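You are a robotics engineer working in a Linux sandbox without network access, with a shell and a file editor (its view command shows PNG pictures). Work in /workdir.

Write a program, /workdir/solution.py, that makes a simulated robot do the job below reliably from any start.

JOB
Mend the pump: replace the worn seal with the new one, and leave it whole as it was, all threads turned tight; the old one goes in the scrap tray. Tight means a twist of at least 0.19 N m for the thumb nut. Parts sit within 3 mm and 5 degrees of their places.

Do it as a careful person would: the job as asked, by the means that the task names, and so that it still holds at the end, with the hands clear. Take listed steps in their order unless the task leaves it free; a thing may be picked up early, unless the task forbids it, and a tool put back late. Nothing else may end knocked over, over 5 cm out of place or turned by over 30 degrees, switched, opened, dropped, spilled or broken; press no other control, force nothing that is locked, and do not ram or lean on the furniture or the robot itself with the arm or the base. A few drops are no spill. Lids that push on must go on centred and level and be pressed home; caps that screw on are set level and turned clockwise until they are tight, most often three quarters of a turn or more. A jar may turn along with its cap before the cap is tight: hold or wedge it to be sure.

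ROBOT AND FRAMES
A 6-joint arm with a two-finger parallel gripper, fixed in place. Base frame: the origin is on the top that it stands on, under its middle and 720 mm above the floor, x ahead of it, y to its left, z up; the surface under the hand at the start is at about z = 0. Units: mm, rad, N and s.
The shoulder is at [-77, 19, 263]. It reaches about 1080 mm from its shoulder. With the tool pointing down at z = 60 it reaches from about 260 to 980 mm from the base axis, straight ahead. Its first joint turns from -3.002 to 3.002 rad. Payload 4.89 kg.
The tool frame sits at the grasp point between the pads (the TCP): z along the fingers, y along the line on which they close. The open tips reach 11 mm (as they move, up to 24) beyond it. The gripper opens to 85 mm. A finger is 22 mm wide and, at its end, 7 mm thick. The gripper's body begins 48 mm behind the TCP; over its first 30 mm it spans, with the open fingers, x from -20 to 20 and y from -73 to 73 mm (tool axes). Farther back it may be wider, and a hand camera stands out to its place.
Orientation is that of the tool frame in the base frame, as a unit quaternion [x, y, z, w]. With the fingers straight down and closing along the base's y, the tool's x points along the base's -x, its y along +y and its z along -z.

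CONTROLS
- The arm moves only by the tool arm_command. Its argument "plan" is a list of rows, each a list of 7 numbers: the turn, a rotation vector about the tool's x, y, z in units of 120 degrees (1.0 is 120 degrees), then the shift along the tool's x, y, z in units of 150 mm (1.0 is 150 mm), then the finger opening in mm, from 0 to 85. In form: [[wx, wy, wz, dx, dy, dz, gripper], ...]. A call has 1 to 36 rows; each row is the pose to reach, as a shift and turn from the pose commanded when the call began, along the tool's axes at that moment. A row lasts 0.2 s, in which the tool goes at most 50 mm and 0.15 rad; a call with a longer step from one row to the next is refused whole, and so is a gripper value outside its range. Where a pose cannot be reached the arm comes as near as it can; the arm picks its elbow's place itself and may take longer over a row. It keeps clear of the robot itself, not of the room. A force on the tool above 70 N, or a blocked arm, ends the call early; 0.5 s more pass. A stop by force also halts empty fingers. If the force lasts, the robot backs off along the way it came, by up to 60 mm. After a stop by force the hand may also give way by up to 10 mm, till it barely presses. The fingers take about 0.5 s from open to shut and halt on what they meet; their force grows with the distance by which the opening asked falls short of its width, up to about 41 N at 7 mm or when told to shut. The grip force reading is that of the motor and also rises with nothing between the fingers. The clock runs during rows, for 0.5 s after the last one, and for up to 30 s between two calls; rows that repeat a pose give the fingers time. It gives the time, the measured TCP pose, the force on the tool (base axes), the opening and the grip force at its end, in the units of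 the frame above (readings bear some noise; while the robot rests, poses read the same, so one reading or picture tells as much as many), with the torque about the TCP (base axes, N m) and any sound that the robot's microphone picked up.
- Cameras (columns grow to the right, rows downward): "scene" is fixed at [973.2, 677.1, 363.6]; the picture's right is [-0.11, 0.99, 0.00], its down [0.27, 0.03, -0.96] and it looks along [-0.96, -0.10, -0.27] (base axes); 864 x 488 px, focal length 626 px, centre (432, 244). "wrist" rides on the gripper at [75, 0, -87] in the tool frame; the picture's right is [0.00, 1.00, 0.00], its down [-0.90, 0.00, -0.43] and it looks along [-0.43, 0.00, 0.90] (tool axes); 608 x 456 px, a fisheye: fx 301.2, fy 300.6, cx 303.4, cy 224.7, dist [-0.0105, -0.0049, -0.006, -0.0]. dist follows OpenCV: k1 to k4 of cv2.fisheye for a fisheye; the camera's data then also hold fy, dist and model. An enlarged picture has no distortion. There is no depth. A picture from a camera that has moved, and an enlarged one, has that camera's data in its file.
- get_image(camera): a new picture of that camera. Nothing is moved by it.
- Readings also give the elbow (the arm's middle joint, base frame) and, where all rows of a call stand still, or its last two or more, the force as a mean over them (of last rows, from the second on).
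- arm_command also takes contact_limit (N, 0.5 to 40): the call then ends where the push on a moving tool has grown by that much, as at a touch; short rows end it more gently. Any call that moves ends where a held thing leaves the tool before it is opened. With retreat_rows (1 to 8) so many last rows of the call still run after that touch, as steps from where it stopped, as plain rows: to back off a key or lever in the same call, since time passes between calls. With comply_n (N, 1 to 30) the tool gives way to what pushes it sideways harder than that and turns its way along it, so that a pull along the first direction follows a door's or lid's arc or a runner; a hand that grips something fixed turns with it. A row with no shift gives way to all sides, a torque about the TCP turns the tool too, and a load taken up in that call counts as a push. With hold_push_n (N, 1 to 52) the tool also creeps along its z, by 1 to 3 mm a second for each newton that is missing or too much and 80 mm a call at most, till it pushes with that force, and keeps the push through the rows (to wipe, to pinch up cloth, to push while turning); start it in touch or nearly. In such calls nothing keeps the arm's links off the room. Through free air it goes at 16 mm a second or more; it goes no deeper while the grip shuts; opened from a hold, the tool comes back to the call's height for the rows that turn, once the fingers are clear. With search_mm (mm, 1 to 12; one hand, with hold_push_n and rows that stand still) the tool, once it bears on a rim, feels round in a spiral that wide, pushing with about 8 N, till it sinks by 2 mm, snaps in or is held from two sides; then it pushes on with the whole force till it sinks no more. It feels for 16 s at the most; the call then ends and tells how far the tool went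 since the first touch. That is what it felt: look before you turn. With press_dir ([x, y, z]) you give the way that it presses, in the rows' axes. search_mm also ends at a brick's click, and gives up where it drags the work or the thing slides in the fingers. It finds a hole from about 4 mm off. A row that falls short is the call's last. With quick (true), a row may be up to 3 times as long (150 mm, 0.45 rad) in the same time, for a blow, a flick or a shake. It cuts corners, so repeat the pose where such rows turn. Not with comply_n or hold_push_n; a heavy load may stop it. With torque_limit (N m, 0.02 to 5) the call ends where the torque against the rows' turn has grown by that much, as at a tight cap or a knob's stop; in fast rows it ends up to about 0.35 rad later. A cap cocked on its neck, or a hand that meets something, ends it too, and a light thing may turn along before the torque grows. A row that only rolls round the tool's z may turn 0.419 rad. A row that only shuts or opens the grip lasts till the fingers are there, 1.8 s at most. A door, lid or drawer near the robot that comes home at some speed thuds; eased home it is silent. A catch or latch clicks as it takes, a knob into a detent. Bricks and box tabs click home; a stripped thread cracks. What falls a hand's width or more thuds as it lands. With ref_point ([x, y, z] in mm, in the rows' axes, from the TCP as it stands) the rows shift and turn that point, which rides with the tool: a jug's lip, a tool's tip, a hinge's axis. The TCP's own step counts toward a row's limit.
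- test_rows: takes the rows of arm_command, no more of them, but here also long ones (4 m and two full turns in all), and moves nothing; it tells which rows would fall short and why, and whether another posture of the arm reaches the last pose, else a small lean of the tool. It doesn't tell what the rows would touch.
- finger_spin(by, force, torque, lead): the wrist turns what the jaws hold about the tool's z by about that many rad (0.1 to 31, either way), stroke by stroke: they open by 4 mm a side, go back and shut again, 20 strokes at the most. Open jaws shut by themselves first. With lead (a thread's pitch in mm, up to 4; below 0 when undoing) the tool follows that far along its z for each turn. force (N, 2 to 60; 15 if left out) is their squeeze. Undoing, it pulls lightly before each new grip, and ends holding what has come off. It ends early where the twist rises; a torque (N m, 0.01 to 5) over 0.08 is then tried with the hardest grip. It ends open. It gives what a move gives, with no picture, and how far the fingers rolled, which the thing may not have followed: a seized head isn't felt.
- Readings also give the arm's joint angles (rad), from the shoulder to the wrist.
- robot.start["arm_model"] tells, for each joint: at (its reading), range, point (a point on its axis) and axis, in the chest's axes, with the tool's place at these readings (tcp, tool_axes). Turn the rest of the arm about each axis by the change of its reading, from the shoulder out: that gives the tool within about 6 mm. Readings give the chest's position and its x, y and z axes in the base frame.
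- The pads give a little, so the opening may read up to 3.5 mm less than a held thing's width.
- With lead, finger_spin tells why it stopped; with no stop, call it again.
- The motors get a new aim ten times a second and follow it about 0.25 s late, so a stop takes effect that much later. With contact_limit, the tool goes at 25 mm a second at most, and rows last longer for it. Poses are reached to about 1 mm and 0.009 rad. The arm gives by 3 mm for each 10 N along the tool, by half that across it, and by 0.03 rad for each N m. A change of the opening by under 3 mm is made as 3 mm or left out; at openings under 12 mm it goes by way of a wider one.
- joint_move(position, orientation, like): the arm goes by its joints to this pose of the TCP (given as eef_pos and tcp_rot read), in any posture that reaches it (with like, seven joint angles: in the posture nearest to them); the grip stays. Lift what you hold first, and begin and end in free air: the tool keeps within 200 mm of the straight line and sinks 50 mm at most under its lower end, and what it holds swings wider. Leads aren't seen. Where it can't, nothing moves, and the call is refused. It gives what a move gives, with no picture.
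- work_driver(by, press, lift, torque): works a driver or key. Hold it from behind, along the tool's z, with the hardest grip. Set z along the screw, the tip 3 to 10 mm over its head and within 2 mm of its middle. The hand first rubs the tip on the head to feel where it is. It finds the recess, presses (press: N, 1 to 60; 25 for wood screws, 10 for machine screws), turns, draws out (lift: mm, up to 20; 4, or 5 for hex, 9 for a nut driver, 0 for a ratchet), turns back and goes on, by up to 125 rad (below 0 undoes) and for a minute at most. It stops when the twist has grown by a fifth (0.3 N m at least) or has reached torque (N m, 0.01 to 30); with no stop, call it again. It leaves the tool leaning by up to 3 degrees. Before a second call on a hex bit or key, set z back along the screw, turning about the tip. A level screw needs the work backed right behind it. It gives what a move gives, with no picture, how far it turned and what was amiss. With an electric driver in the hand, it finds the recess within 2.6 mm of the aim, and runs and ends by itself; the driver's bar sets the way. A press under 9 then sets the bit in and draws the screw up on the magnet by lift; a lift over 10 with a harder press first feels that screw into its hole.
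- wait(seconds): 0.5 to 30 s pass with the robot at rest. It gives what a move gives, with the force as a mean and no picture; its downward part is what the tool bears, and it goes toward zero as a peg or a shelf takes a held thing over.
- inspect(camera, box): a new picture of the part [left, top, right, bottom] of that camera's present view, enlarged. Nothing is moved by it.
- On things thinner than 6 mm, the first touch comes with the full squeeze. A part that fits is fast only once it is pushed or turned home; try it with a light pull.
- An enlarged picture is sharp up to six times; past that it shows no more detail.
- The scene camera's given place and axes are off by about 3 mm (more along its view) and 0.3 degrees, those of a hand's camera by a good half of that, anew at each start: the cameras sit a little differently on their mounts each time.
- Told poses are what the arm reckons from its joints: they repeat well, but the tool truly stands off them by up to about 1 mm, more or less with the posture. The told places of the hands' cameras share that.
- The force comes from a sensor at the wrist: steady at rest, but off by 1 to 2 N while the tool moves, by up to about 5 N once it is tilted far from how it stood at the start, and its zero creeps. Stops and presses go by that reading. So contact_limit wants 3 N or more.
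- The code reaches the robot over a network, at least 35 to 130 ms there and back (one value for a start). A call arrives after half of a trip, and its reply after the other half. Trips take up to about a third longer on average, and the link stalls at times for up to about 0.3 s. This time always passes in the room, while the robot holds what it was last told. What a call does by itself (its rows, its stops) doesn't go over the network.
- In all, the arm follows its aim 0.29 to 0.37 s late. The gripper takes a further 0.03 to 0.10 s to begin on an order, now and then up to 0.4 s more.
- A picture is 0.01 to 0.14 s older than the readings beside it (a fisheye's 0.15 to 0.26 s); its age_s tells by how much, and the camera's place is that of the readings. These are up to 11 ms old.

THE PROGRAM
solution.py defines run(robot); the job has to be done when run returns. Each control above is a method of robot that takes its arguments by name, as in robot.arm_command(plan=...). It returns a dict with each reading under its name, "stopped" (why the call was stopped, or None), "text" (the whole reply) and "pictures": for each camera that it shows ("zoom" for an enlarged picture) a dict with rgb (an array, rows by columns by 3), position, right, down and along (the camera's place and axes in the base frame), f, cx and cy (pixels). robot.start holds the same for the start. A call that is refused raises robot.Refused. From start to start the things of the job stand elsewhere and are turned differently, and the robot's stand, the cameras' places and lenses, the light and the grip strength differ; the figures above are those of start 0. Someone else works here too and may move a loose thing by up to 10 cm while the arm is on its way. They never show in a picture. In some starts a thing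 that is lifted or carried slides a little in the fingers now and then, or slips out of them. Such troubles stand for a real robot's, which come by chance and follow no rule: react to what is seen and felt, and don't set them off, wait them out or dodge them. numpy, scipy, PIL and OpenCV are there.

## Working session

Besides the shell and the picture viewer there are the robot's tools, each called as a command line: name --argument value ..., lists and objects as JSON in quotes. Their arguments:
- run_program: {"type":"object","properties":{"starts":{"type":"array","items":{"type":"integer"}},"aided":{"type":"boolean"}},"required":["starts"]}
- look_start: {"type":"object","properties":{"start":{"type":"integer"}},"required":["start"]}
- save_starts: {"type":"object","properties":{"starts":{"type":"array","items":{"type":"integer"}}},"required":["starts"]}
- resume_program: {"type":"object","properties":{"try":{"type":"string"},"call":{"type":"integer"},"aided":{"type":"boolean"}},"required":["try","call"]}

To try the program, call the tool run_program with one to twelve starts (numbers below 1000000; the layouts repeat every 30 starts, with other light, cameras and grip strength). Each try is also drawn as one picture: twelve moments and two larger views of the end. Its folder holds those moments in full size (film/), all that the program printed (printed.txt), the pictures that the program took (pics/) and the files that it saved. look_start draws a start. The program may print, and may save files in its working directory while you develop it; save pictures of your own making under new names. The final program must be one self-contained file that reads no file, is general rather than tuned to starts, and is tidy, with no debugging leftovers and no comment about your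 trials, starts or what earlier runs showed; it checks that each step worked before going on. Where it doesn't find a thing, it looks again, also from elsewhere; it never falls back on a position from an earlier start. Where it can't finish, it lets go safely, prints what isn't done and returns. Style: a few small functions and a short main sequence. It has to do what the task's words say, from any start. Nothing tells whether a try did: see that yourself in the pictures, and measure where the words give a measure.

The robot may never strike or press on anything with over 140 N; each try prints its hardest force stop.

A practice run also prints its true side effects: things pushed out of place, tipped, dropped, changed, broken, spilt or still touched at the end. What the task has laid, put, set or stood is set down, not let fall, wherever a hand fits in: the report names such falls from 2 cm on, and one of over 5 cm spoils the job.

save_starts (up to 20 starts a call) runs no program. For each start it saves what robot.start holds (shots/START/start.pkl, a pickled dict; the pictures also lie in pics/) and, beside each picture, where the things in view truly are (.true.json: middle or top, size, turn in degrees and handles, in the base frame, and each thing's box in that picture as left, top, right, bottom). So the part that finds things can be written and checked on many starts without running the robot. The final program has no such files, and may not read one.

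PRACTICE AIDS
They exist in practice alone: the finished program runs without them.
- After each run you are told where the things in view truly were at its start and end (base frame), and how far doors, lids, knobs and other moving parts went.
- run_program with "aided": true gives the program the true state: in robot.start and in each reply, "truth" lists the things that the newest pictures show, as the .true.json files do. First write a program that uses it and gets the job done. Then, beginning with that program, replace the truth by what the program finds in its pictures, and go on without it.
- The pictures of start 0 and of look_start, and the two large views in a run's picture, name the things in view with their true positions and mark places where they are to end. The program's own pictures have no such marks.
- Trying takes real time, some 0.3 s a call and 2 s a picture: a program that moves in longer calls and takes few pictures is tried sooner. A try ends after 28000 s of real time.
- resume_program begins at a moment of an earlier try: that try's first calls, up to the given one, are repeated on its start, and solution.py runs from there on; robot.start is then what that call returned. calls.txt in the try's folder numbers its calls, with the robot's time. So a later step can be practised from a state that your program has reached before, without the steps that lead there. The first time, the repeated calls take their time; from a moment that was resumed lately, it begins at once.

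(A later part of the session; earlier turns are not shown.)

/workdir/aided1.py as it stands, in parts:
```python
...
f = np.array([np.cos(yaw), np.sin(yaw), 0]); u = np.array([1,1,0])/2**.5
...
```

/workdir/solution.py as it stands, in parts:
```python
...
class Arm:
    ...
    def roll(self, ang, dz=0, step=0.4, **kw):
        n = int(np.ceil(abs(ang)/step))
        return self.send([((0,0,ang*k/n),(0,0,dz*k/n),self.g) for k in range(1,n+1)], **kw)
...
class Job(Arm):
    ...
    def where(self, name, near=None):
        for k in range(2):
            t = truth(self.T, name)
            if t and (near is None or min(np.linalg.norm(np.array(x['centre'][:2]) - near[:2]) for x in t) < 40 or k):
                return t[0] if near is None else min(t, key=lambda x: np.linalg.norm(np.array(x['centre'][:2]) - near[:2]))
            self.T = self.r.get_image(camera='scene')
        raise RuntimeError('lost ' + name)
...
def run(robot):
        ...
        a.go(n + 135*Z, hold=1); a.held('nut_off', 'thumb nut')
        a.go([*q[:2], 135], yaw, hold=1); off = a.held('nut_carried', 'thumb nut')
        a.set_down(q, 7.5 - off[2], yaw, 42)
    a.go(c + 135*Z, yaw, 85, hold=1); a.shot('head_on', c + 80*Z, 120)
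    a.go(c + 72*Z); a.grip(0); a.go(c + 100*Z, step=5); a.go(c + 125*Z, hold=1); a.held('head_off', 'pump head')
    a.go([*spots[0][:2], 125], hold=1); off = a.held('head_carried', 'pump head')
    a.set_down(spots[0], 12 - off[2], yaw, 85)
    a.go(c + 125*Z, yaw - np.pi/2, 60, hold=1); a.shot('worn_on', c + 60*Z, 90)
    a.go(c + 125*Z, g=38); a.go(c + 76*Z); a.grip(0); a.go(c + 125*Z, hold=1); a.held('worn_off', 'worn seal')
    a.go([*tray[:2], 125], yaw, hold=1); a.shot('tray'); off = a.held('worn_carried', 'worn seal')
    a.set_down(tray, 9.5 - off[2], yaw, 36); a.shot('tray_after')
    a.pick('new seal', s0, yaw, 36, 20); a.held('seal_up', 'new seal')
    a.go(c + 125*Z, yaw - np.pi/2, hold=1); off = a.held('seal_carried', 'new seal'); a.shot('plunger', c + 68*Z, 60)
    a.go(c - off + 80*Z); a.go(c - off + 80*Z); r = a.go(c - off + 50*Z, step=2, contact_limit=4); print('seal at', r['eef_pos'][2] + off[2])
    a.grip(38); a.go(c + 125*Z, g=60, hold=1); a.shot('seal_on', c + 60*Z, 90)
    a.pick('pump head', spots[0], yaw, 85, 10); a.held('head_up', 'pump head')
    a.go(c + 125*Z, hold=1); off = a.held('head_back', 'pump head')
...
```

View /workdir/v/a.png

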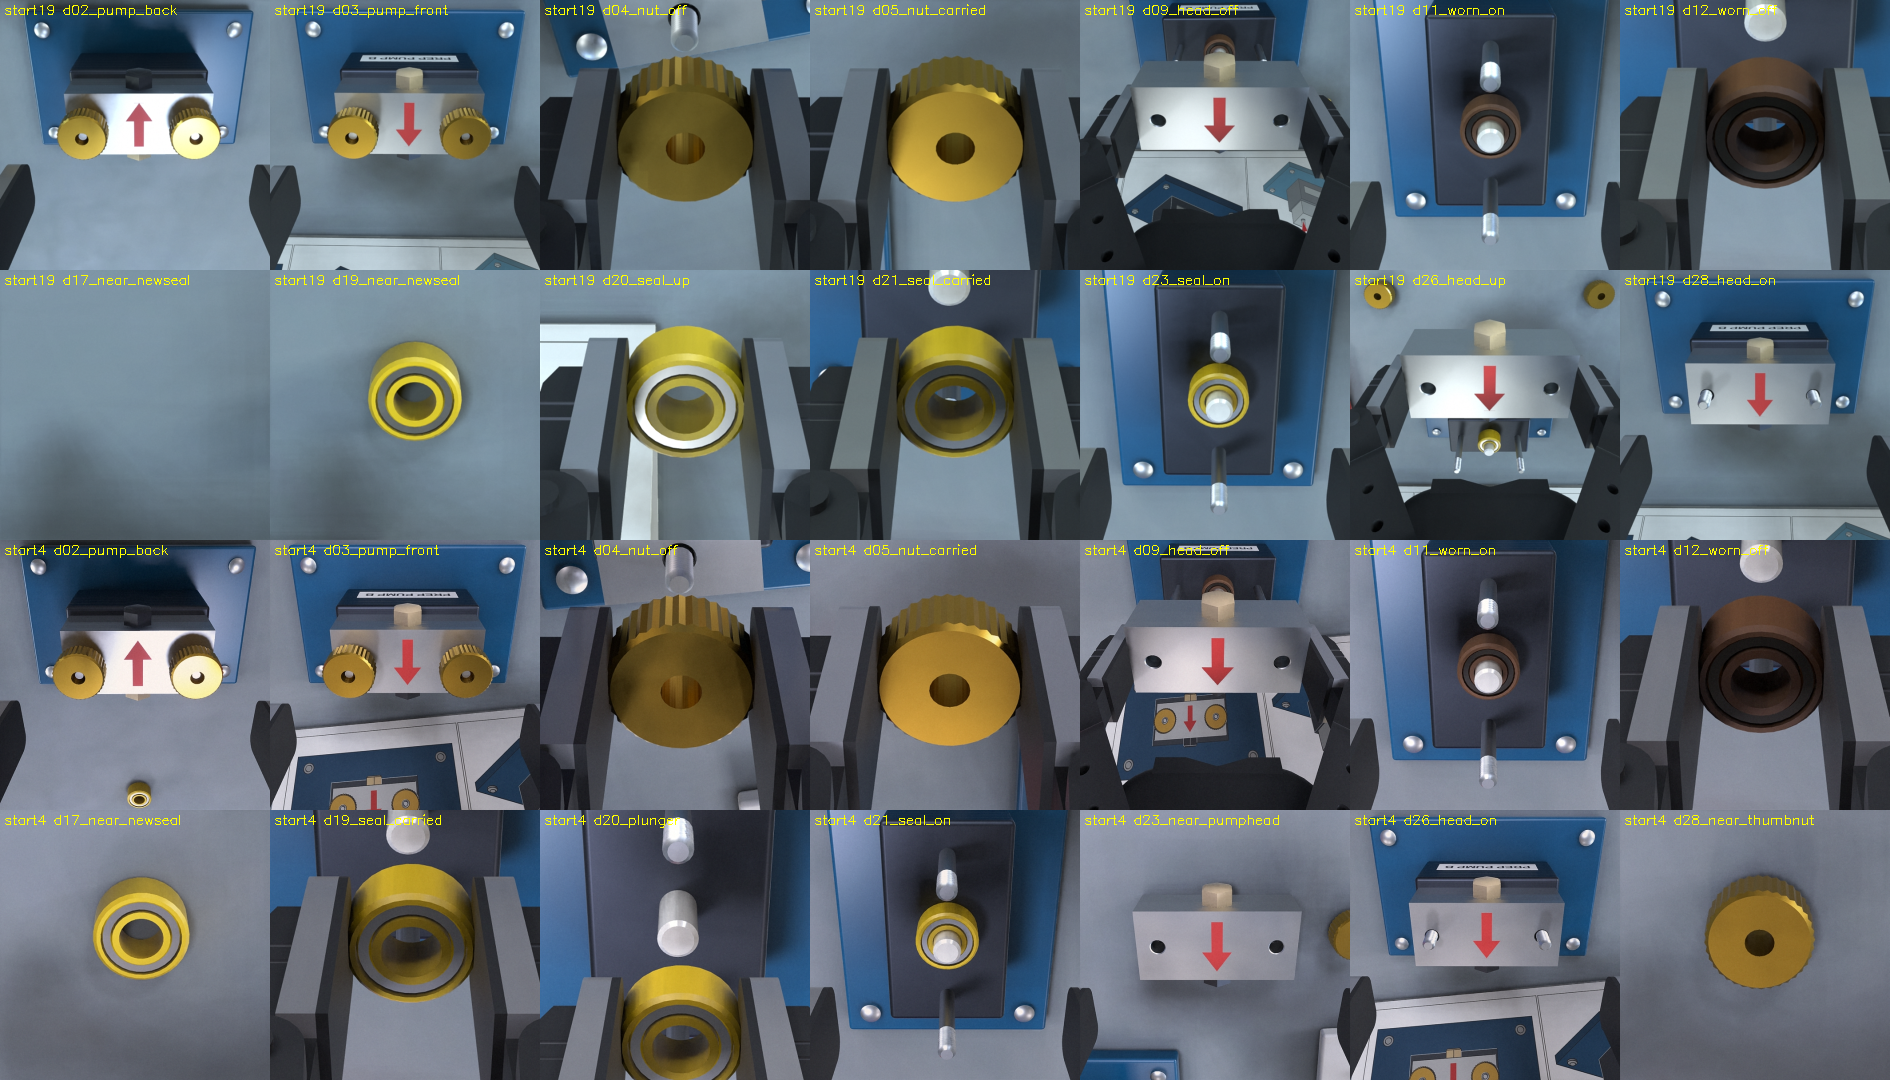

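```bash
cd /workdir
cat > dev.py <<'EOF'
import json, glob, cv2, numpy as np
from scipy.spatial.transform import Rotation as Rot
def load(f):
    m = json.load(open(f[:-4] + '.json')); m['rgb'] = cv2.imread(f)[:, :, ::-1].copy()
    for k in ('position', 'right', 'down', 'along', 'dist'):
        if k in m: m[k] = np.array(m[k], float)
    return m
def tr(m, name, near=None):
    t = [x for x in m['truth'] if x['name'] == name]
    if near is not None: t.sort(key=lambda x: np.linalg.norm(np.array(x['centre'][:2]) - near[:2]))
    return t[0] if t else None
EOF
cat > m1.py <<'EOF'
from dev import *
def project(pic, P):
    d = np.asarray(P, float) - pic['position']
    x, y, z = d @ pic['right'], d @ pic['down'], d @ pic['along']
    return np.stack([pic['cx'] + pic['f']*x/z, pic['cy'] + pic['f']*y/z], -1)
def ortho(m, c, yaw, hx, hy, res):
    u = np.array([np.cos(yaw), np.sin(yaw), 0]); v = np.array([-u[1], u[0], 0])
    X, Y = np.meshgrid(np.arange(-hx, hx, res), np.arange(hy, -hy, -res))
    uv = project(m, c + X[..., None]*u + Y[..., None]*v).astype('f4')
    im = cv2.remap(m['rgb'][:, :, ::-1], uv[..., 0], uv[..., 1], cv2.INTER_CUBIC)
    st = 10 if hx > 20 else 2
    for k in range(-80, 81, st):
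        cv2.line(im, (int((k+hx)/res), 0), (int((k+hx)/res), 8 if k else 20), (0, 255, 0)); cv2.line(im, (0, int((hy-k)/res)), (8 if k else 20, int((hy-k)/res)), (0, 255, 0))
    return im
d = 'runs/012_start4/'; y = np.radians(-45)
a = load(d + 'd23_near_pumphead.png'); t = tr(a, 'pump head'); i1 = ortho(a, np.array(t['centre']) + [0, 0, 12.], np.radians(t['yaw']), 45, 30, .1)
a = load(d + 'd17_near_newseal.png'); t = tr(a, 'new seal'); i2 = ortho(a, np.array([*t['centre'][:2], 11.]), y, 15, 15, .05)
a = load(d + 'd28_near_thumbnut.png'); t = tr(a, 'thumb nut', np.array(a['tcp'])); i3 = ortho(a, np.array([*t['centre'][:2], 15.]), y, 15, 15, .05)
a = load(d + 'd03_pump_front.png'); t = tr(a, 'pump head'); i4 = ortho(a, np.array([*t['centre'][:2], 10.]), y, 90, 60, .2)
a = load(d + 'd11_worn_on.png'); i5 = ortho(a, np.array([*t['centre'][:2], 50.]), y, 60, 30, .1)
cv2.imwrite('v/a.png', cv2.resize(np.vstack([np.hstack([i1, i2, i3]), np.hstack([i4, i5])]), None, fx=.8, fy=.8, interpolation=cv2.INTER_AREA))
EOF
python3 m1.py
```

```text
(no output)
```

View /workdir/v/a.png

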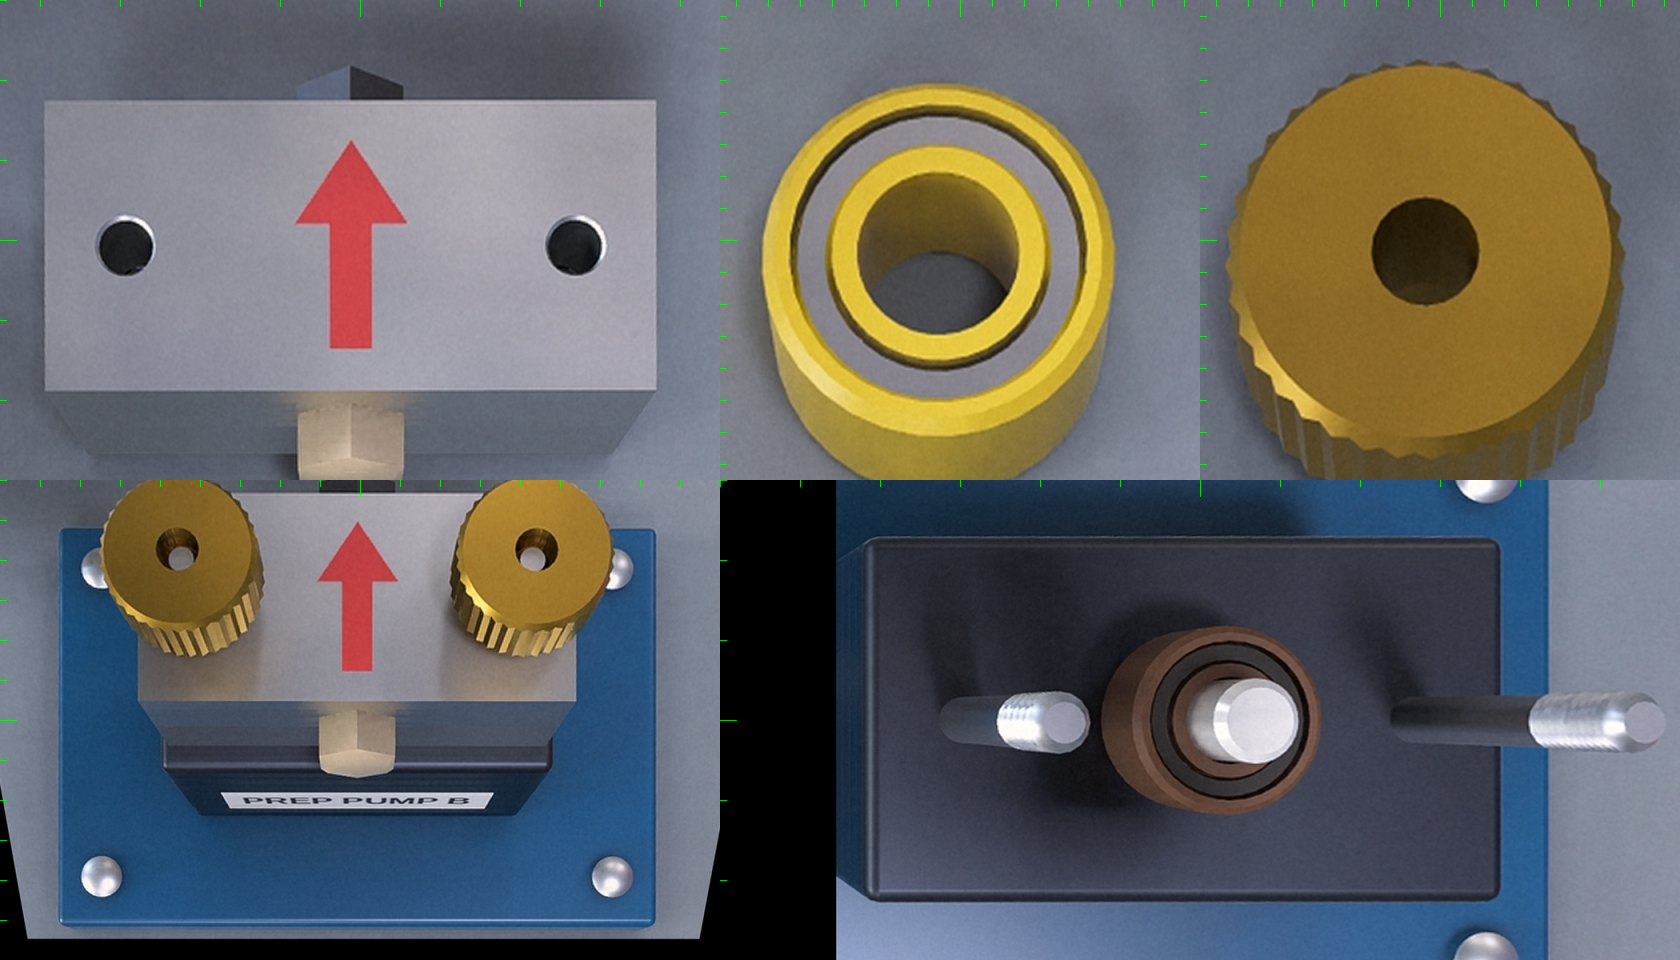

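```bash
cd /workdir
cat > p1_vision.py <<'EOF'
"""Replace the pump's seal: nuts off, head off, worn seal to the scrap tray,
new seal on, head on, nuts on and tight.  Units: mm, rad, N, N m."""
from dataclasses import dataclass

import cv2
import numpy as np
from scipy import ndimage
from scipy.spatial.transform import Rotation as Rot

X, Y, Z = np.eye(3)
STUD_X = 28.0           # the studs stand this far to either side of the plunger
BODY_TOP, HEAD_TOP, STUD_TOP = 50.0, 74.0, 84.0


class Trouble(Exception):
    """A step could not be done."""


@dataclass
class Pose:
    p: np.ndarray
    R: Rot

    def at(self, points):
        return self.p + self.R.apply(points)

    def __mul__(self, other):
        return Pose(self.at(other.p), self.R * other.R)

    def inv(self):
        return Pose(-self.R.inv().apply(self.p), self.R.inv())

    @property
    def yaw(self):
        x = self.R.apply(X)
        return np.arctan2(x[1], x[0])

    @property
    def tilt(self):
        return np.arccos(np.clip(self.R.apply(Z)[2], -1, 1))


def level(p, yaw=0.0):
    return Pose(np.array(p, float), Rot.from_rotvec(yaw * Z))


def wrap(angle):
    return (angle + np.pi) % (2 * np.pi) - np.pi


def heading(angle):
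    return np.array([np.cos(angle), np.sin(angle), 0.0])


def apart(a, b):
    """Level distance."""
    return np.linalg.norm((np.asarray(a) - b)[..., :2], axis=-1)


def grid(xs, ys, z=0.0):
    x, y = np.meshgrid(xs, ys)
    return np.stack([x, y, np.full(x.shape, float(z))], -1)


# ---------------------------------------------------------------- shapes
# An edge model has a row per point: place, tangent, and the normals of the two faces that meet there.

def circle(radius, z, face, rim=False, x=0.0, n=48):
    out = np.array([heading(a) for a in np.arange(n) * 2 * np.pi / n])
    flat = np.tile(face * Z, (n, 1))
    return np.stack([radius * out + [x, 0, z], np.cross(Z, out), flat, out if rim else flat], 1)


def outline(corners, z, face=1, rim=False, step=2.0):
    rows = []
    for a, b in zip(corners, np.roll(corners, -1, 0)):
        length = np.hypot(*(b - a))
        along = np.append(b - a, 0) / length
        side = np.cross(along, Z) if rim else face * Z
        rows += [[np.append(a, z) + s * along, along, face * Z, side] for s in np.arange(step / 2, length, step)]
    return np.array(rows)


def rectangle(x, y):
    return np.array([[-x, -y], [x, -y], [x, y], [-x, y]], float)


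@dataclass
class Kind:
    name: str
    edges: np.ndarray   # about the part's middle, z up
    colour: str
    radius: float       # half the width at which it is gripped
    half: float         # half its height
    grip: float         # the TCP's height over its middle
    opening: float


ARROW = np.array([[-2.6, -13], [2.6, -13], [2.6, 2.7], [7, 2.7], [0, 13], [-7, 2.7], [-2.6, 2.7]])
SEAL_EDGES = np.concatenate([circle(5.1, 5.5, 1), circle(6.65, 5.5, 1), circle(9.25, 5.5, 1), circle(11, 4.8, 1, True),
                             circle(5.1, -5.5, -1), circle(11, -5.2, -1, True)])
NUT_EDGES = np.concatenate([circle(3.3, 7.5, 1), circle(11.55, 7.5, 1, True, n=72), circle(12.2, -2.3, -1, True),
                            circle(7, -7.5, -1), circle(3.3, -7.5, -1)])
HEAD_EDGES = np.concatenate([outline(rectangle(38, 18), 12, 1, True), outline(ARROW, 12, step=1),
                             circle(3.6, 12, 1, x=-STUD_X, n=24), circle(3.6, 12, 1, x=STUD_X, n=24)])
NUT_TOPS = np.concatenate([circle(r, 89, 1, x=x) for r in (3.3, 11.55) for x in (-STUD_X, STUD_X)])

NEW_SEAL = Kind("new seal", SEAL_EDGES, "yellow", 11.0, 5.5, 20.0, 36)
WORN_SEAL = Kind("worn seal", SEAL_EDGES, "brown", 11.0, 5.5, 20.0, 36)
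NUT = Kind("thumb nut", NUT_EDGES, "yellow", 12.4, 7.5, 19.5, 38)
HEAD = Kind("pump head", HEAD_EDGES, "red", 38.0, 12.0, 8.0, 85)


# ---------------------------------------------------------------- pictures

class View:
    """A picture with its camera."""

    def __init__(self, picture, shift=(0, 0, 0)):
        self.cam = picture
        self.eye = picture["position"] + shift
        self.axes = np.array([picture[k] for k in ("right", "down", "along")])
        self.rgb = picture["rgb"].astype(np.float32) / 255
        self.lab = cv2.cvtColor(self.rgb, cv2.COLOR_RGB2Lab)

    def project(self, points):
        x, y, z = np.moveaxis((points - self.eye) @ self.axes.T, -1, 0)
        if "dist" in self.cam:
            r = np.hypot(x, y) + 1e-9
            t = np.arctan2(r, z)
            scale = t * np.polyval([*self.cam["dist"][::-1], 1], t * t) / r
        else:
            scale = 1 / np.maximum(z, 1e-3)
        c = self.cam
        return np.stack([c["cx"] - .5 + c["f"] * x * scale, c["cy"] - .5 + c.get("fy", c["f"]) * y * scale], -1)

    def pixels_per_mm(self, point):
        return self.cam["f"] / np.linalg.norm(point - self.eye)

    def sample(self, image, points):
        """The image's values where these points show; 0 outside of it."""
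        return pick_pixels(image, self.project(points))

    def mask(self, colour):
        """Where the picture has this colour, with its cast taken out."""
        lab = cv2.GaussianBlur(self.lab, (0, 0), 0.8)
        grey = (np.hypot(lab[..., 1], lab[..., 2]) < 18) & (lab[..., 0] > 25)
        cast = np.median(lab[grey], 0) if grey.any() else np.zeros(3)
        a, b = lab[..., 1] - 0.6 * cast[1], lab[..., 2] - 0.6 * cast[2]
        hue, chroma = np.degrees(np.arctan2(b, a)), np.hypot(a, b)
        low, high, least = {"yellow": (62, 115, 19), "red": (5, 45, 28), "brown": (30, 80, 10),
                            "blue": (-135, -70, 11)}[colour]
        return ((hue > low) & (hue < high) & (chroma > least)).astype(np.float32)


def pick_pixels(image, uv):
    flat = uv.reshape(-1, 2).astype(np.float32)
    rows = np.pad(flat, ((0, -len(flat) % 1024), (0, 0))).reshape(-1, 1024, 2)
    values = cv2.remap(image, rows, None, cv2.INTER_LINEAR)
    return values.reshape(-1, *image.shape[2:])[:len(flat)].reshape(*uv.shape[:-1], *image.shape[2:])


def seen_edges(view, edges, pose):
    """The model's points that face the camera, and their edges' normals in the picture."""
    sight = pose.inv().at(view.eye) - edges[:, 0]
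    sight /= np.linalg.norm(sight, axis=1, keepdims=True)
    edges = edges[np.einsum("nkj,nj->nk", edges[:, 2:], sight).max(1) > 0.15]
    along = view.project(pose.at(edges[:, 0] + 0.1 * edges[:, 1])) - view.project(pose.at(edges[:, 0]))
    along /= np.linalg.norm(along, axis=1, keepdims=True) + 1e-9
    return edges[:, 0], along[:, ::-1] * [1, -1]


def slopes(view, blur):
    """Colour gradients across columns and rows, per blur width."""
    lab = cv2.GaussianBlur(view.lab, (0, 0), blur)
    return [cv2.Sobel(lab, -1, dx, 1 - dx, scale=blur / 8) for dx in (1, 0)]


def edge_strength(gradients, uv, normals):
    """The change across an edge at these pixels, less the change along it."""
    gx, gy = (pick_pixels(g, uv) for g in gradients)
    nx, ny = normals[..., :1], normals[..., 1:]
    return np.linalg.norm(gx * nx + gy * ny, axis=-1) - np.linalg.norm(gy * nx - gx * ny, axis=-1)


def match_edges(view, gradients, edges, pose, reach):
    """For each visible model point the picture's edge within reach (mm): points, normals, pixels, weights."""
    points, normals = seen_edges(view, edges, pose)
    uv = view.project(pose.at(points))
    offsets = np.linspace(-1, 1, 21) * max(reach * view.pixels_per_mm(pose.p), 1.5)
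    strength = edge_strength(gradients, uv[:, None] + offsets[:, None] * normals[:, None], normals[:, None])
    inner = strength[:, 1:-1]
    peaks = np.where((inner >= strength[:, :-2]) & (inner > strength[:, 2:]), np.maximum(inner, 0), 0)
    best = 1 + np.argmax(peaks * (1 - 0.5 * np.linspace(-1, 1, 19) ** 2), 1)
    before, top, after = (strength[np.arange(len(uv)), best + k] for k in (-1, 0, 1))
    found = peaks.max(1) > 0
    fine = np.where(found, 0.5 * (after - before) / np.maximum(2 * top - before - after, 1e-6), 0)
    shift = offsets[best] + fine * (offsets[1] - offsets[0])
    return points, normals, uv + shift[:, None] * normals, found * np.clip((top - 0.6) / 1.5, 0, 1)


def fit_edges(views, edges, pose, freedom, reaches=(1.5, 1, .6, .6, .35, .35), mounts=None):
    """Refine a model's pose on the pictures' edges.

    freedom: how far the pose may be off, in shift and turn about the base axes.  With mounts (the tool's
    turn for each view) the camera's offset on the tool is found too.  Gives the pose, the share of
    the edges that were found in place, and that offset."""
    sigma = np.append(np.maximum(freedom, 1e-6), [2.0 if mounts else 1e-6] * 3)
    mounts = mounts or [Rot.identity()] * len(views)
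    gradients = [slopes(v, max(0.9, 0.1 * v.pixels_per_mm(pose.p))) for v in views]

    def placed(x, mount=Rot.identity()):
        return Pose(pose.p + x[:3] - mount.apply(x[6:]), Rot.from_rotvec(x[3:6]) * pose.R)

    def misses(x):
        return np.concatenate([((v.project(placed(x, m).at(points)) - uv) * normals).sum(1) / v.pixels_per_mm(pose.p)
                               for v, m, (points, normals, uv, _) in zip(views, mounts, matches)])

    x = np.zeros(9)
    for reach in reaches:
        matches = [match_edges(v, g, edges, placed(x, m), reach) for v, g, m in zip(views, gradients, mounts)]
        clear = np.concatenate([m[3] for m in matches])
        miss = misses(x)
        jacobian = np.stack([misses(x + 1e-4 * e) - miss for e in np.eye(9)], 1) / 1e-4
        step = np.zeros(9)
        for _ in range(4):
            weight = clear / (1 + ((miss + jacobian @ step) / (reach / 3)) ** 2) / 0.3 ** 2
            step = -np.linalg.solve(jacobian.T * weight @ jacobian + np.diag(sigma ** -2),
                                    jacobian.T * weight @ miss + x / sigma ** 2)
        x += step
    return placed(x), float(np.mean(clear * (np.abs(misses(x)) < 0.25))) if len(clear) else 0.0, x[6:]


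def best_guesses(view, edges, poses, reach, keep):
    """Slide each guessed pose across the picture; the few whose edges match best."""
    scale = view.pixels_per_mm(poses[0].p)
    gradients = slopes(view, max(1.0, 0.3 * scale))
    steps = np.arange(-reach, reach + 0.1, 0.6)
    shifts = grid(steps, steps).reshape(-1, 3)
    ranked = []
    for pose in poses:
        points, normals = (a[::3] for a in seen_edges(view, edges, pose))
        if len(points) < 8:
            continue
        slide = view.project(pose.p + shifts) - view.project(pose.p)
        strength = edge_strength(gradients, view.project(pose.at(points)) + slide[:, None], normals[None])
        score = (np.clip(strength / 4, 0, 1) - 0.25).sum(1)
        ranked.append((score.max(), Pose(pose.p + shifts[score.argmax()], pose.R)))
    return [pose for _, pose in sorted(ranked, key=lambda r: -r[0])[:keep]]


def fit_part(view, edges, poses, reach, freedom, keep=3):
    """The best fit that any of these guesses leads to, and its share of matched edges."""
    fits = [fit_edges([view], edges, pose, freedom, (.8, .6, .6, .35, .35))[:2]
            for pose in best_guesses(view, edges, poses, reach, keep)]
    return max(fits, key=lambda f: (f[1] - 0.4) * len(seen_edges(view, edges, f[0])[0]))
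EOF
cat > t1.py <<'EOF'
from dev import *
from p1_vision import *
import time, sys
np.set_printoptions(precision=2, suppress=True, linewidth=200)
for d in sorted(glob.glob('runs/012_start*')):
    ms = [load(d + '/d02_pump_back.png'), load(d + '/d03_pump_front.png')]
    t = tr(ms[0], 'pump head'); g = level([*t['centre'][:2], 0], np.radians(t['yaw']))
    vs = [View(m) for m in ms]
    t0 = time.time()
    # per-view fit
    single = [fit_part(v, NUT_TOPS, [g], 5, [3, 3, 2, 0, 0, .03]) for v in vs]
    Rs = [Rot.from_quat(m['quat']) for m in ms]
    pump, q, off = fit_edges(vs, NUT_TOPS, g, [3, 3, 0, 0, 0, .03], (3, 3, 2, 1.5, 1, .6, .6, .35, .35), Rs)
    print(d, 'pump', pump.p, round(np.degrees(pump.yaw), 2), 'q %.2f' % q, 'cam', off, [(s[0].p, round(s[1], 2)) for s in single], '%.2fs' % (time.time() - t0))
    out = []
    for f in sorted(glob.glob(d + '/d*.png')):
        tag = f.split('/')[-1][4:-4]
        m = load(f); tool = Pose(np.array(m['tcp']), Rot.from_quat(m['quat'])); v = View(m, tool.R.apply(off))
        kind = NUT if 'nut' in tag else HEAD if 'head' in tag else WORN_SEAL if 'worn' in tag else NEW_SEAL
        if tag.split('_')[-1] in ('off', 'carried', 'up', 'back') and 'pump' not in tag:
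            gs = [level(tool.p - (kind.grip + dz)*Z, tool.yaw + np.pi/2) for dz in (-3, 0, 3)]
            p, q = fit_part(v, kind.edges, gs, 5, [3, 3, 4, .15, .15, .05 if kind is HEAD else 0])
            h = tool.inv() * p
            out.append(f'{tag}: {h.p} t{np.degrees(p.tilt):.1f} q{q:.2f}')
        elif tag.startswith('near') or tag.endswith('_on'):
            t = tr(m, kind.name, tool.p); gs = [level(t['centre'], np.radians(t['yaw']))]
            p, q = fit_part(v, kind.edges, gs, 5, [3, 3, 4, .15, .15, .05 if kind is HEAD else 0])
            out.append(f'{tag}: {p.p - (gs[0].p if tag.startswith("near") else pump.p)} t{np.degrees(p.tilt):.1f} q{q:.2f}')
    if d[-1] in '49':
        for k in range(0, len(out), 4): print('    ', ' | '.join(out[k:k+4]))
EOF
python3 t1.py
```

```text
runs/012_start1 pump [233.52 686.73  -2.3 ] 45.09 q 0.94 cam [-0.65 -1.18  2.3 ] [(array([233.24, 686.83,   2.29]), 0.97), (array([232.49, 684.23,   2.3 ]), 0.9)] 0.07s
runs/012_start13 pump [232.5  685.28   0.48] 44.89 q 0.93 cam [ 1.12  1.01 -0.48] [(array([233.69, 684.79,  -0.44]), 0.95), (array([233.5 , 687.82,  -0.57]), 0.91)] 0.06s
runs/012_start19 pump [ 267.12 -598.51    4.2 ] -90.08 q 0.89 cam [ 2.03 -0.57 -4.2 ] [(array([ 267.22, -599.62,   -4.05]), 0.68), (array([ 268.04, -597.33,    0.37]), 0.24)] 0.06s
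     nut_off: [-0.75  0.95 19.75] t1.0 q0.93 | nut_carried: [ 0.77  0.63 19.91] t0.8 q0.99 | nut_off: [-0.01  0.68 19.67] t0.9 q0.92 | nut_carried: [ 0.76  0.67 19.73] t0.9 q0.96
     head_on: [ 1.8  -0.43 58.06] t0.2 q0.93 | head_off: [0.42 0.52 9.54] t0.9 q0.87 | head_carried: [0.18 0.67 9.97] t0.3 q0.85 | worn_on: [ 2.25 -1.05 50.43] t0.2 q0.77
     worn_off: [-0.81 -0.74 21.87] t0.3 q0.76 | worn_carried: [-0.63  0.64 21.75] t0.4 q0.94 | near_newseal: [-5. -5.  0.] t0.0 q0.00 | near_newseal: [-0.54  1.04 -1.08] t0.3 q0.93
     seal_up: [-0.73  0.66 21.74] t0.7 q0.92 | seal_carried: [-0.52 -0.57 21.64] t0.6 q0.78 | seal_on: [ 1.6  -0.41 50.67] t0.2 q0.79 | near_pumphead: [-1.05  0.77  0.28] t0.2 q0.92
     head_up: [1.6  0.72 9.94] t0.5 q0.88 | head_back: [ 1.11  0.57 10.31] t0.1 q0.84 | head_on: [ 2.   -0.11 58.35] t0.2 q0.86 | near_thumbnut: [-1.19  0.99 -0.07] t1.0 q0.95
     nut_up: [ 1.04  0.37 19.28] t0.8 q0.98 | nut_back: [ 0.29  0.56 19.15] t0.7 q0.91 | near_thumbnut: [-1.06  1.45 -0.49] t1.0 q0.96 | nut_up: [ 0.79  0.46 19.27] t1.0 q0.96
     nut_back: [-0.33  0.83 19.65] t1.1 q0.94
runs/012_start2 pump [231.18 684.96   0.94] 44.79 q 0.92 cam [ 2.54 -0.3  -0.94] [(array([235.67, 683.12,  -0.8 ]), 0.92), (array([231.67, 686.31,  -1.07]), 0.93)] 0.06s
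runs/012_start28 pump [338.81 722.53  -2.12] 45.36 q 0.91 cam [-0.74 -0.85  2.12] [(array([338.05, 722.89,   2.36]), 0.94), (array([337.88, 720.69,   1.79]), 0.92)] 0.06s
runs/012_start4 pump [ 686.76 -232.56   -0.96] -45.05 q 0.94 cam [-1.26 -0.32  0.96] [(array([ 686.62, -232.22,    1.  ]), 0.94), (array([ 684.4 , -233.53,    0.93]), 0.94)] 0.06s
     nut_off: [-0.27 -0.01 19.86] t0.8 q0.92 | nut_carried: [-0.01  0.78 20.19] t0.9 q0.97 | nut_off: [ 0.16  0.12 20.18] t0.4 q0.88 | nut_carried: [ 0.23  0.78 20.26] t0.9 q0.97
     head_on: [-1.09 -0.31 63.39] t0.3 q0.93 | head_off: [-0.25  0.77 10.21] t0.4 q0.85 | head_carried: [ 0.19  0.51 10.08] t0.2 q0.82 | worn_on: [-1.11 -0.35 55.64] t0.7 q0.79
     worn_off: [-0.06 -0.17 21.22] t0.1 q0.77 | worn_carried: [-0.67  0.78 20.59] t0.5 q0.96 | near_newseal: [-0.46  1.13 -1.32] t0.3 q0.95 | seal_up: [-0.46  0.91 21.82] t0.3 q0.95
     seal_carried: [-0.11  0.06 21.53] t0.6 q0.78 | seal_on: [-1.12  0.01 55.81] t0.3 q0.78 | near_pumphead: [-0.56  0.89 -0.  ] t0.1 q0.91 | head_up: [-0.3   0.68  9.87] t0.8 q0.83
     head_back: [-0.37  0.24  9.99] t0.9 q0.85 | head_on: [-0.85  0.   63.49] t0.1 q0.89 | near_thumbnut: [-0.57  0.4  -0.13] t0.7 q0.94 | nut_up: [-0.11  0.23 19.39] t1.0 q0.98
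     nut_back: [-0.61 -0.44 19.34] t0.6 q0.92 | near_thumbnut: [-0.33  0.64 -0.14] t0.8 q0.93 | nut_up: [-0.54  0.52 19.44] t0.3 q0.96 | nut_back: [-1.82 -0.26 19.24] t0.5 q0.84
```

```bash
cd /workdir; python3 - <<'EOF'
import re
s=open('p1_vision.py').read()
s=s.replace('''    def placed(x, mount=Rot.identity()):
        return Pose(pose.p + x[:3] - mount.apply(x[6:]), Rot.from_rotvec(x[3:6]) * pose.R)
''','''    def placed(x, mount=None):
        offset = 0 if mount is None else mount.apply(x[6:])
        return Pose(pose.p + x[:3] - offset, Rot.from_rotvec(x[3:6]) * pose.R)
''')
open('p1_vision.py','w').write(s)
EOF
cat > t2.py <<'EOF'
from dev import *
np.set_printoptions(precision=2, suppress=True, linewidth=200)
for f in sorted(glob.glob('runs/012_start4/d*.png'))[:14]:
    m = load(f); R = Rot.from_quat(m['quat'])
    print(f[-16:], R.inv().apply(m['position'] - m['tcp']), R.inv().apply(m['right'])*1000, R.inv().apply(m['along'])*1000, m['cx'], m['cy'], m['f'], np.round(np.degrees(np.arctan2(*R.apply([1,0,0])[1::-1]))))
EOF
python3 t2.py; python3 t1.py | cut -c1-230
```

```text
4/d01_survey.png [ 75.02   0.58 -87.34] [  -0.29 1000.06    0.05] [-431.25   -0.26  902.27] 303.4 224.7 301.2 -135.0
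02_pump_back.png [ 75.17  -0.54 -87.49] [   0.58 1000.     -0.1 ] [-431.77    0.32  902.01] 309.5 257.9 728.9 45.0
3_pump_front.png [ 74.73   0.79 -87.55] [ -0.49 999.99   0.83] [-430.34   -0.95  902.66] 309.5 265.5 723.5 -135.0
/d04_nut_off.png [ 74.56  -0.13 -87.43] [  0.76 999.95  -1.44] [-430.69    1.53  902.48] 315.1 9.6 1686.3 -51.0
_nut_carried.png [ 74.92   0.97 -87.27] [   1.34 1000.02    1.59] [-430.82   -0.81  902.53] 312.0 9.5 1667.8 -135.0
/d06_nut_off.png [ 74.53   0.33 -87.27] [  0.13 999.95   0.99] [-429.47   -0.87  903.1 ] 315.1 9.6 1686.3 -52.0
_nut_carried.png [ 74.97   0.92 -87.21] [   0.57 1000.      0.52] [-431.57   -0.22  902.08] 315.0 9.5 1667.8 -135.0
/d08_head_on.png [ 74.72   0.33 -87.5 ] [   0.99 1000.     -0.32] [-429.26    0.66  903.23] 312.6 271.6 725.4 -135.0
d09_head_off.png [ 74.73   0.81 -87.54] [   0.58 1000.01    0.06] [-429.8     0.23  902.97] 309.2 119.5 561.2 -135.0
head_carried.png [ 75.07   0.59 -87.64] [   0.71 1000.      0.63] [-429.45   -0.29  903.1 ] 309.2 119.5 561.2 -135.0
/d11_worn_on.png [ 75.93   0.12 -87.38] [   0.06 1000.      1.1 ] [-430.55   -0.97  902.53] 313.4 288.7 1077.5 135.0
d12_worn_off.png [ 75.88  -0.02 -87.24] [   0.2  1000.      0.44] [-431.02   -0.35  902.35] 315.0 9.5 1667.8 135.0
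rt4/d13_tray.png [ 75.05   0.8  -87.52] [   0.23 1000.     -0.08] [-430.6     0.17  902.57] 303.4 224.7 301.2 -135.0
worn_carried.png [ 74.98   0.88 -87.52] [  -0.05 1000.      0.02] [-430.6    -0.11  902.57] 312.1 12.2 1671.8 -135.0
runs/012_start1 pump [232.87 685.55   0.  ] 45.09 q 0.94 cam [-0.65 -1.18  2.3 ] [(array([233.24, 686.83,   2.29]), 0.97), (array([232.49, 684.23,   2.3 ]), 0.9)] 0.09s
runs/012_start13 pump [233.62 686.29  -0.  ] 44.89 q 0.93 cam [ 1.12  1.01 -0.48] [(array([233.69, 684.79,  -0.44]), 0.95), (array([233.5 , 687.82,  -0.57]), 0.91)] 0.06s
runs/012_start19 pump [ 269.15 -599.08   -0.  ] -90.08 q 0.89 cam [ 2.03 -0.57 -4.2 ] [(array([ 267.22, -599.62,   -4.05]), 0.68), (array([ 268.04, -597.33,    0.37]), 0.24)] 0.05s
     nut_off: [-0.75  0.95 19.75] t1.0 q0.93 | nut_carried: [ 0.77  0.63 19.91] t0.8 q0.99 | nut_off: [-0.01  0.68 19.67] t0.9 q0.92 | nut_carried: [ 0.76  0.67 19.73] t0.9 q0.96
     head_on: [-0.23  0.14 62.26] t0.2 q0.93 | head_off: [0.42 0.52 9.54] t0.9 q0.87 | head_carried: [0.18 0.67 9.97] t0.3 q0.85 | worn_on: [ 0.22 -0.48 54.63] t0.2 q0.77
     worn_off: [-0.81 -0.74 21.87] t0.3 q0.76 | worn_carried: [-0.63  0.64 21.75] t0.4 q0.94 | near_newseal: [-5. -5.  0.] t0.0 q0.00 | near_newseal: [-0.54  1.04 -1.08] t0.3 q0.93
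     seal_up: [-0.73  0.66 21.74] t0.7 q0.92 | seal_carried: [-0.52 -0.57 21.64] t0.6 q0.78 | seal_on: [-0.43  0.16 54.87] t0.2 q0.79 | near_pumphead: [-1.05  0.77  0.28] t0.2 q0.92
     head_up: [1.6  0.72 9.94] t0.5 q0.88 | head_back: [ 1.11  0.57 10.31] t0.1 q0.84 | head_on: [-0.03  0.45 62.55] t0.2 q0.86 | near_thumbnut: [-1.19  0.99 -0.07] t1.0 q0.95
     nut_up: [ 1.04  0.37 19.28] t0.8 q0.98 | nut_back: [ 0.29  0.56 19.15] t0.7 q0.91 | near_thumbnut: [-1.06  1.45 -0.49] t1.0 q0.96 | nut_up: [ 0.79  0.46 19.27] t1.0 q0.96
     nut_back: [-0.33  0.83 19.65] t1.1 q0.94
runs/012_start2 pump [233.72 684.66  -0.  ] 44.79 q 0.92 cam [ 2.54 -0.3  -0.94] [(array([235.67, 683.12,  -0.8 ]), 0.92), (array([231.67, 686.31,  -1.07]), 0.93)] 0.05s
runs/012_start28 pump [338.07 721.68   0.  ] 45.36 q 0.91 cam [-0.74 -0.85  2.12] [(array([338.05, 722.89,   2.36]), 0.94), (array([337.88, 720.69,   1.79]), 0.92)] 0.05s
runs/012_start4 pump [ 685.5  -232.88    0.  ] -45.05 q 0.94 cam [-1.26 -0.32  0.96] [(array([ 686.62, -232.22,    1.  ]), 0.94), (array([ 684.4 , -233.53,    0.93]), 0.94)] 0.05s
     nut_off: [-0.27 -0.01 19.86] t0.8 q0.92 | nut_carried: [-0.01  0.78 20.19] t0.9 q0.97 | nut_off: [ 0.16  0.12 20.18] t0.4 q0.88 | nut_carried: [ 0.23  0.78 20.26] t0.9 q0.97
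     head_on: [ 0.17  0.01 62.43] t0.3 q0.93 | head_off: [-0.25  0.77 10.21] t0.4 q0.85 | head_carried: [ 0.19  0.51 10.08] t0.2 q0.82 | worn_on: [ 0.14 -0.03 54.67] t0.7 q0.79
     worn_off: [-0.06 -0.17 21.22] t0.1 q0.77 | worn_carried: [-0.67  0.78 20.59] t0.5 q0.96 | near_newseal: [-0.46  1.13 -1.32] t0.3 q0.95 | seal_up: [-0.46  0.91 21.82] t0.3 q0.95
     seal_carried: [-0.11  0.06 21.53] t0.6 q0.78 | seal_on: [ 0.14  0.33 54.85] t0.3 q0.78 | near_pumphead: [-0.56  0.89 -0.  ] t0.1 q0.91 | head_up: [-0.3   0.68  9.87] t0.8 q0.83
     head_back: [-0.37  0.24  9.99] t0.9 q0.85 | head_on: [ 0.41  0.32 62.53] t0.1 q0.89 | near_thumbnut: [-0.57  0.4  -0.13] t0.7 q0.94 | nut_up: [-0.11  0.23 19.39] t1.0 q0.98
     nut_back: [-0.61 -0.44 19.34] t0.6 q0.92 | near_thumbnut: [-0.33  0.64 -0.14] t0.8 q0.93 | nut_up: [-0.54  0.52 19.44] t0.3 q0.96 | nut_back: [-1.82 -0.26 19.24] t0.5 q0.84
```

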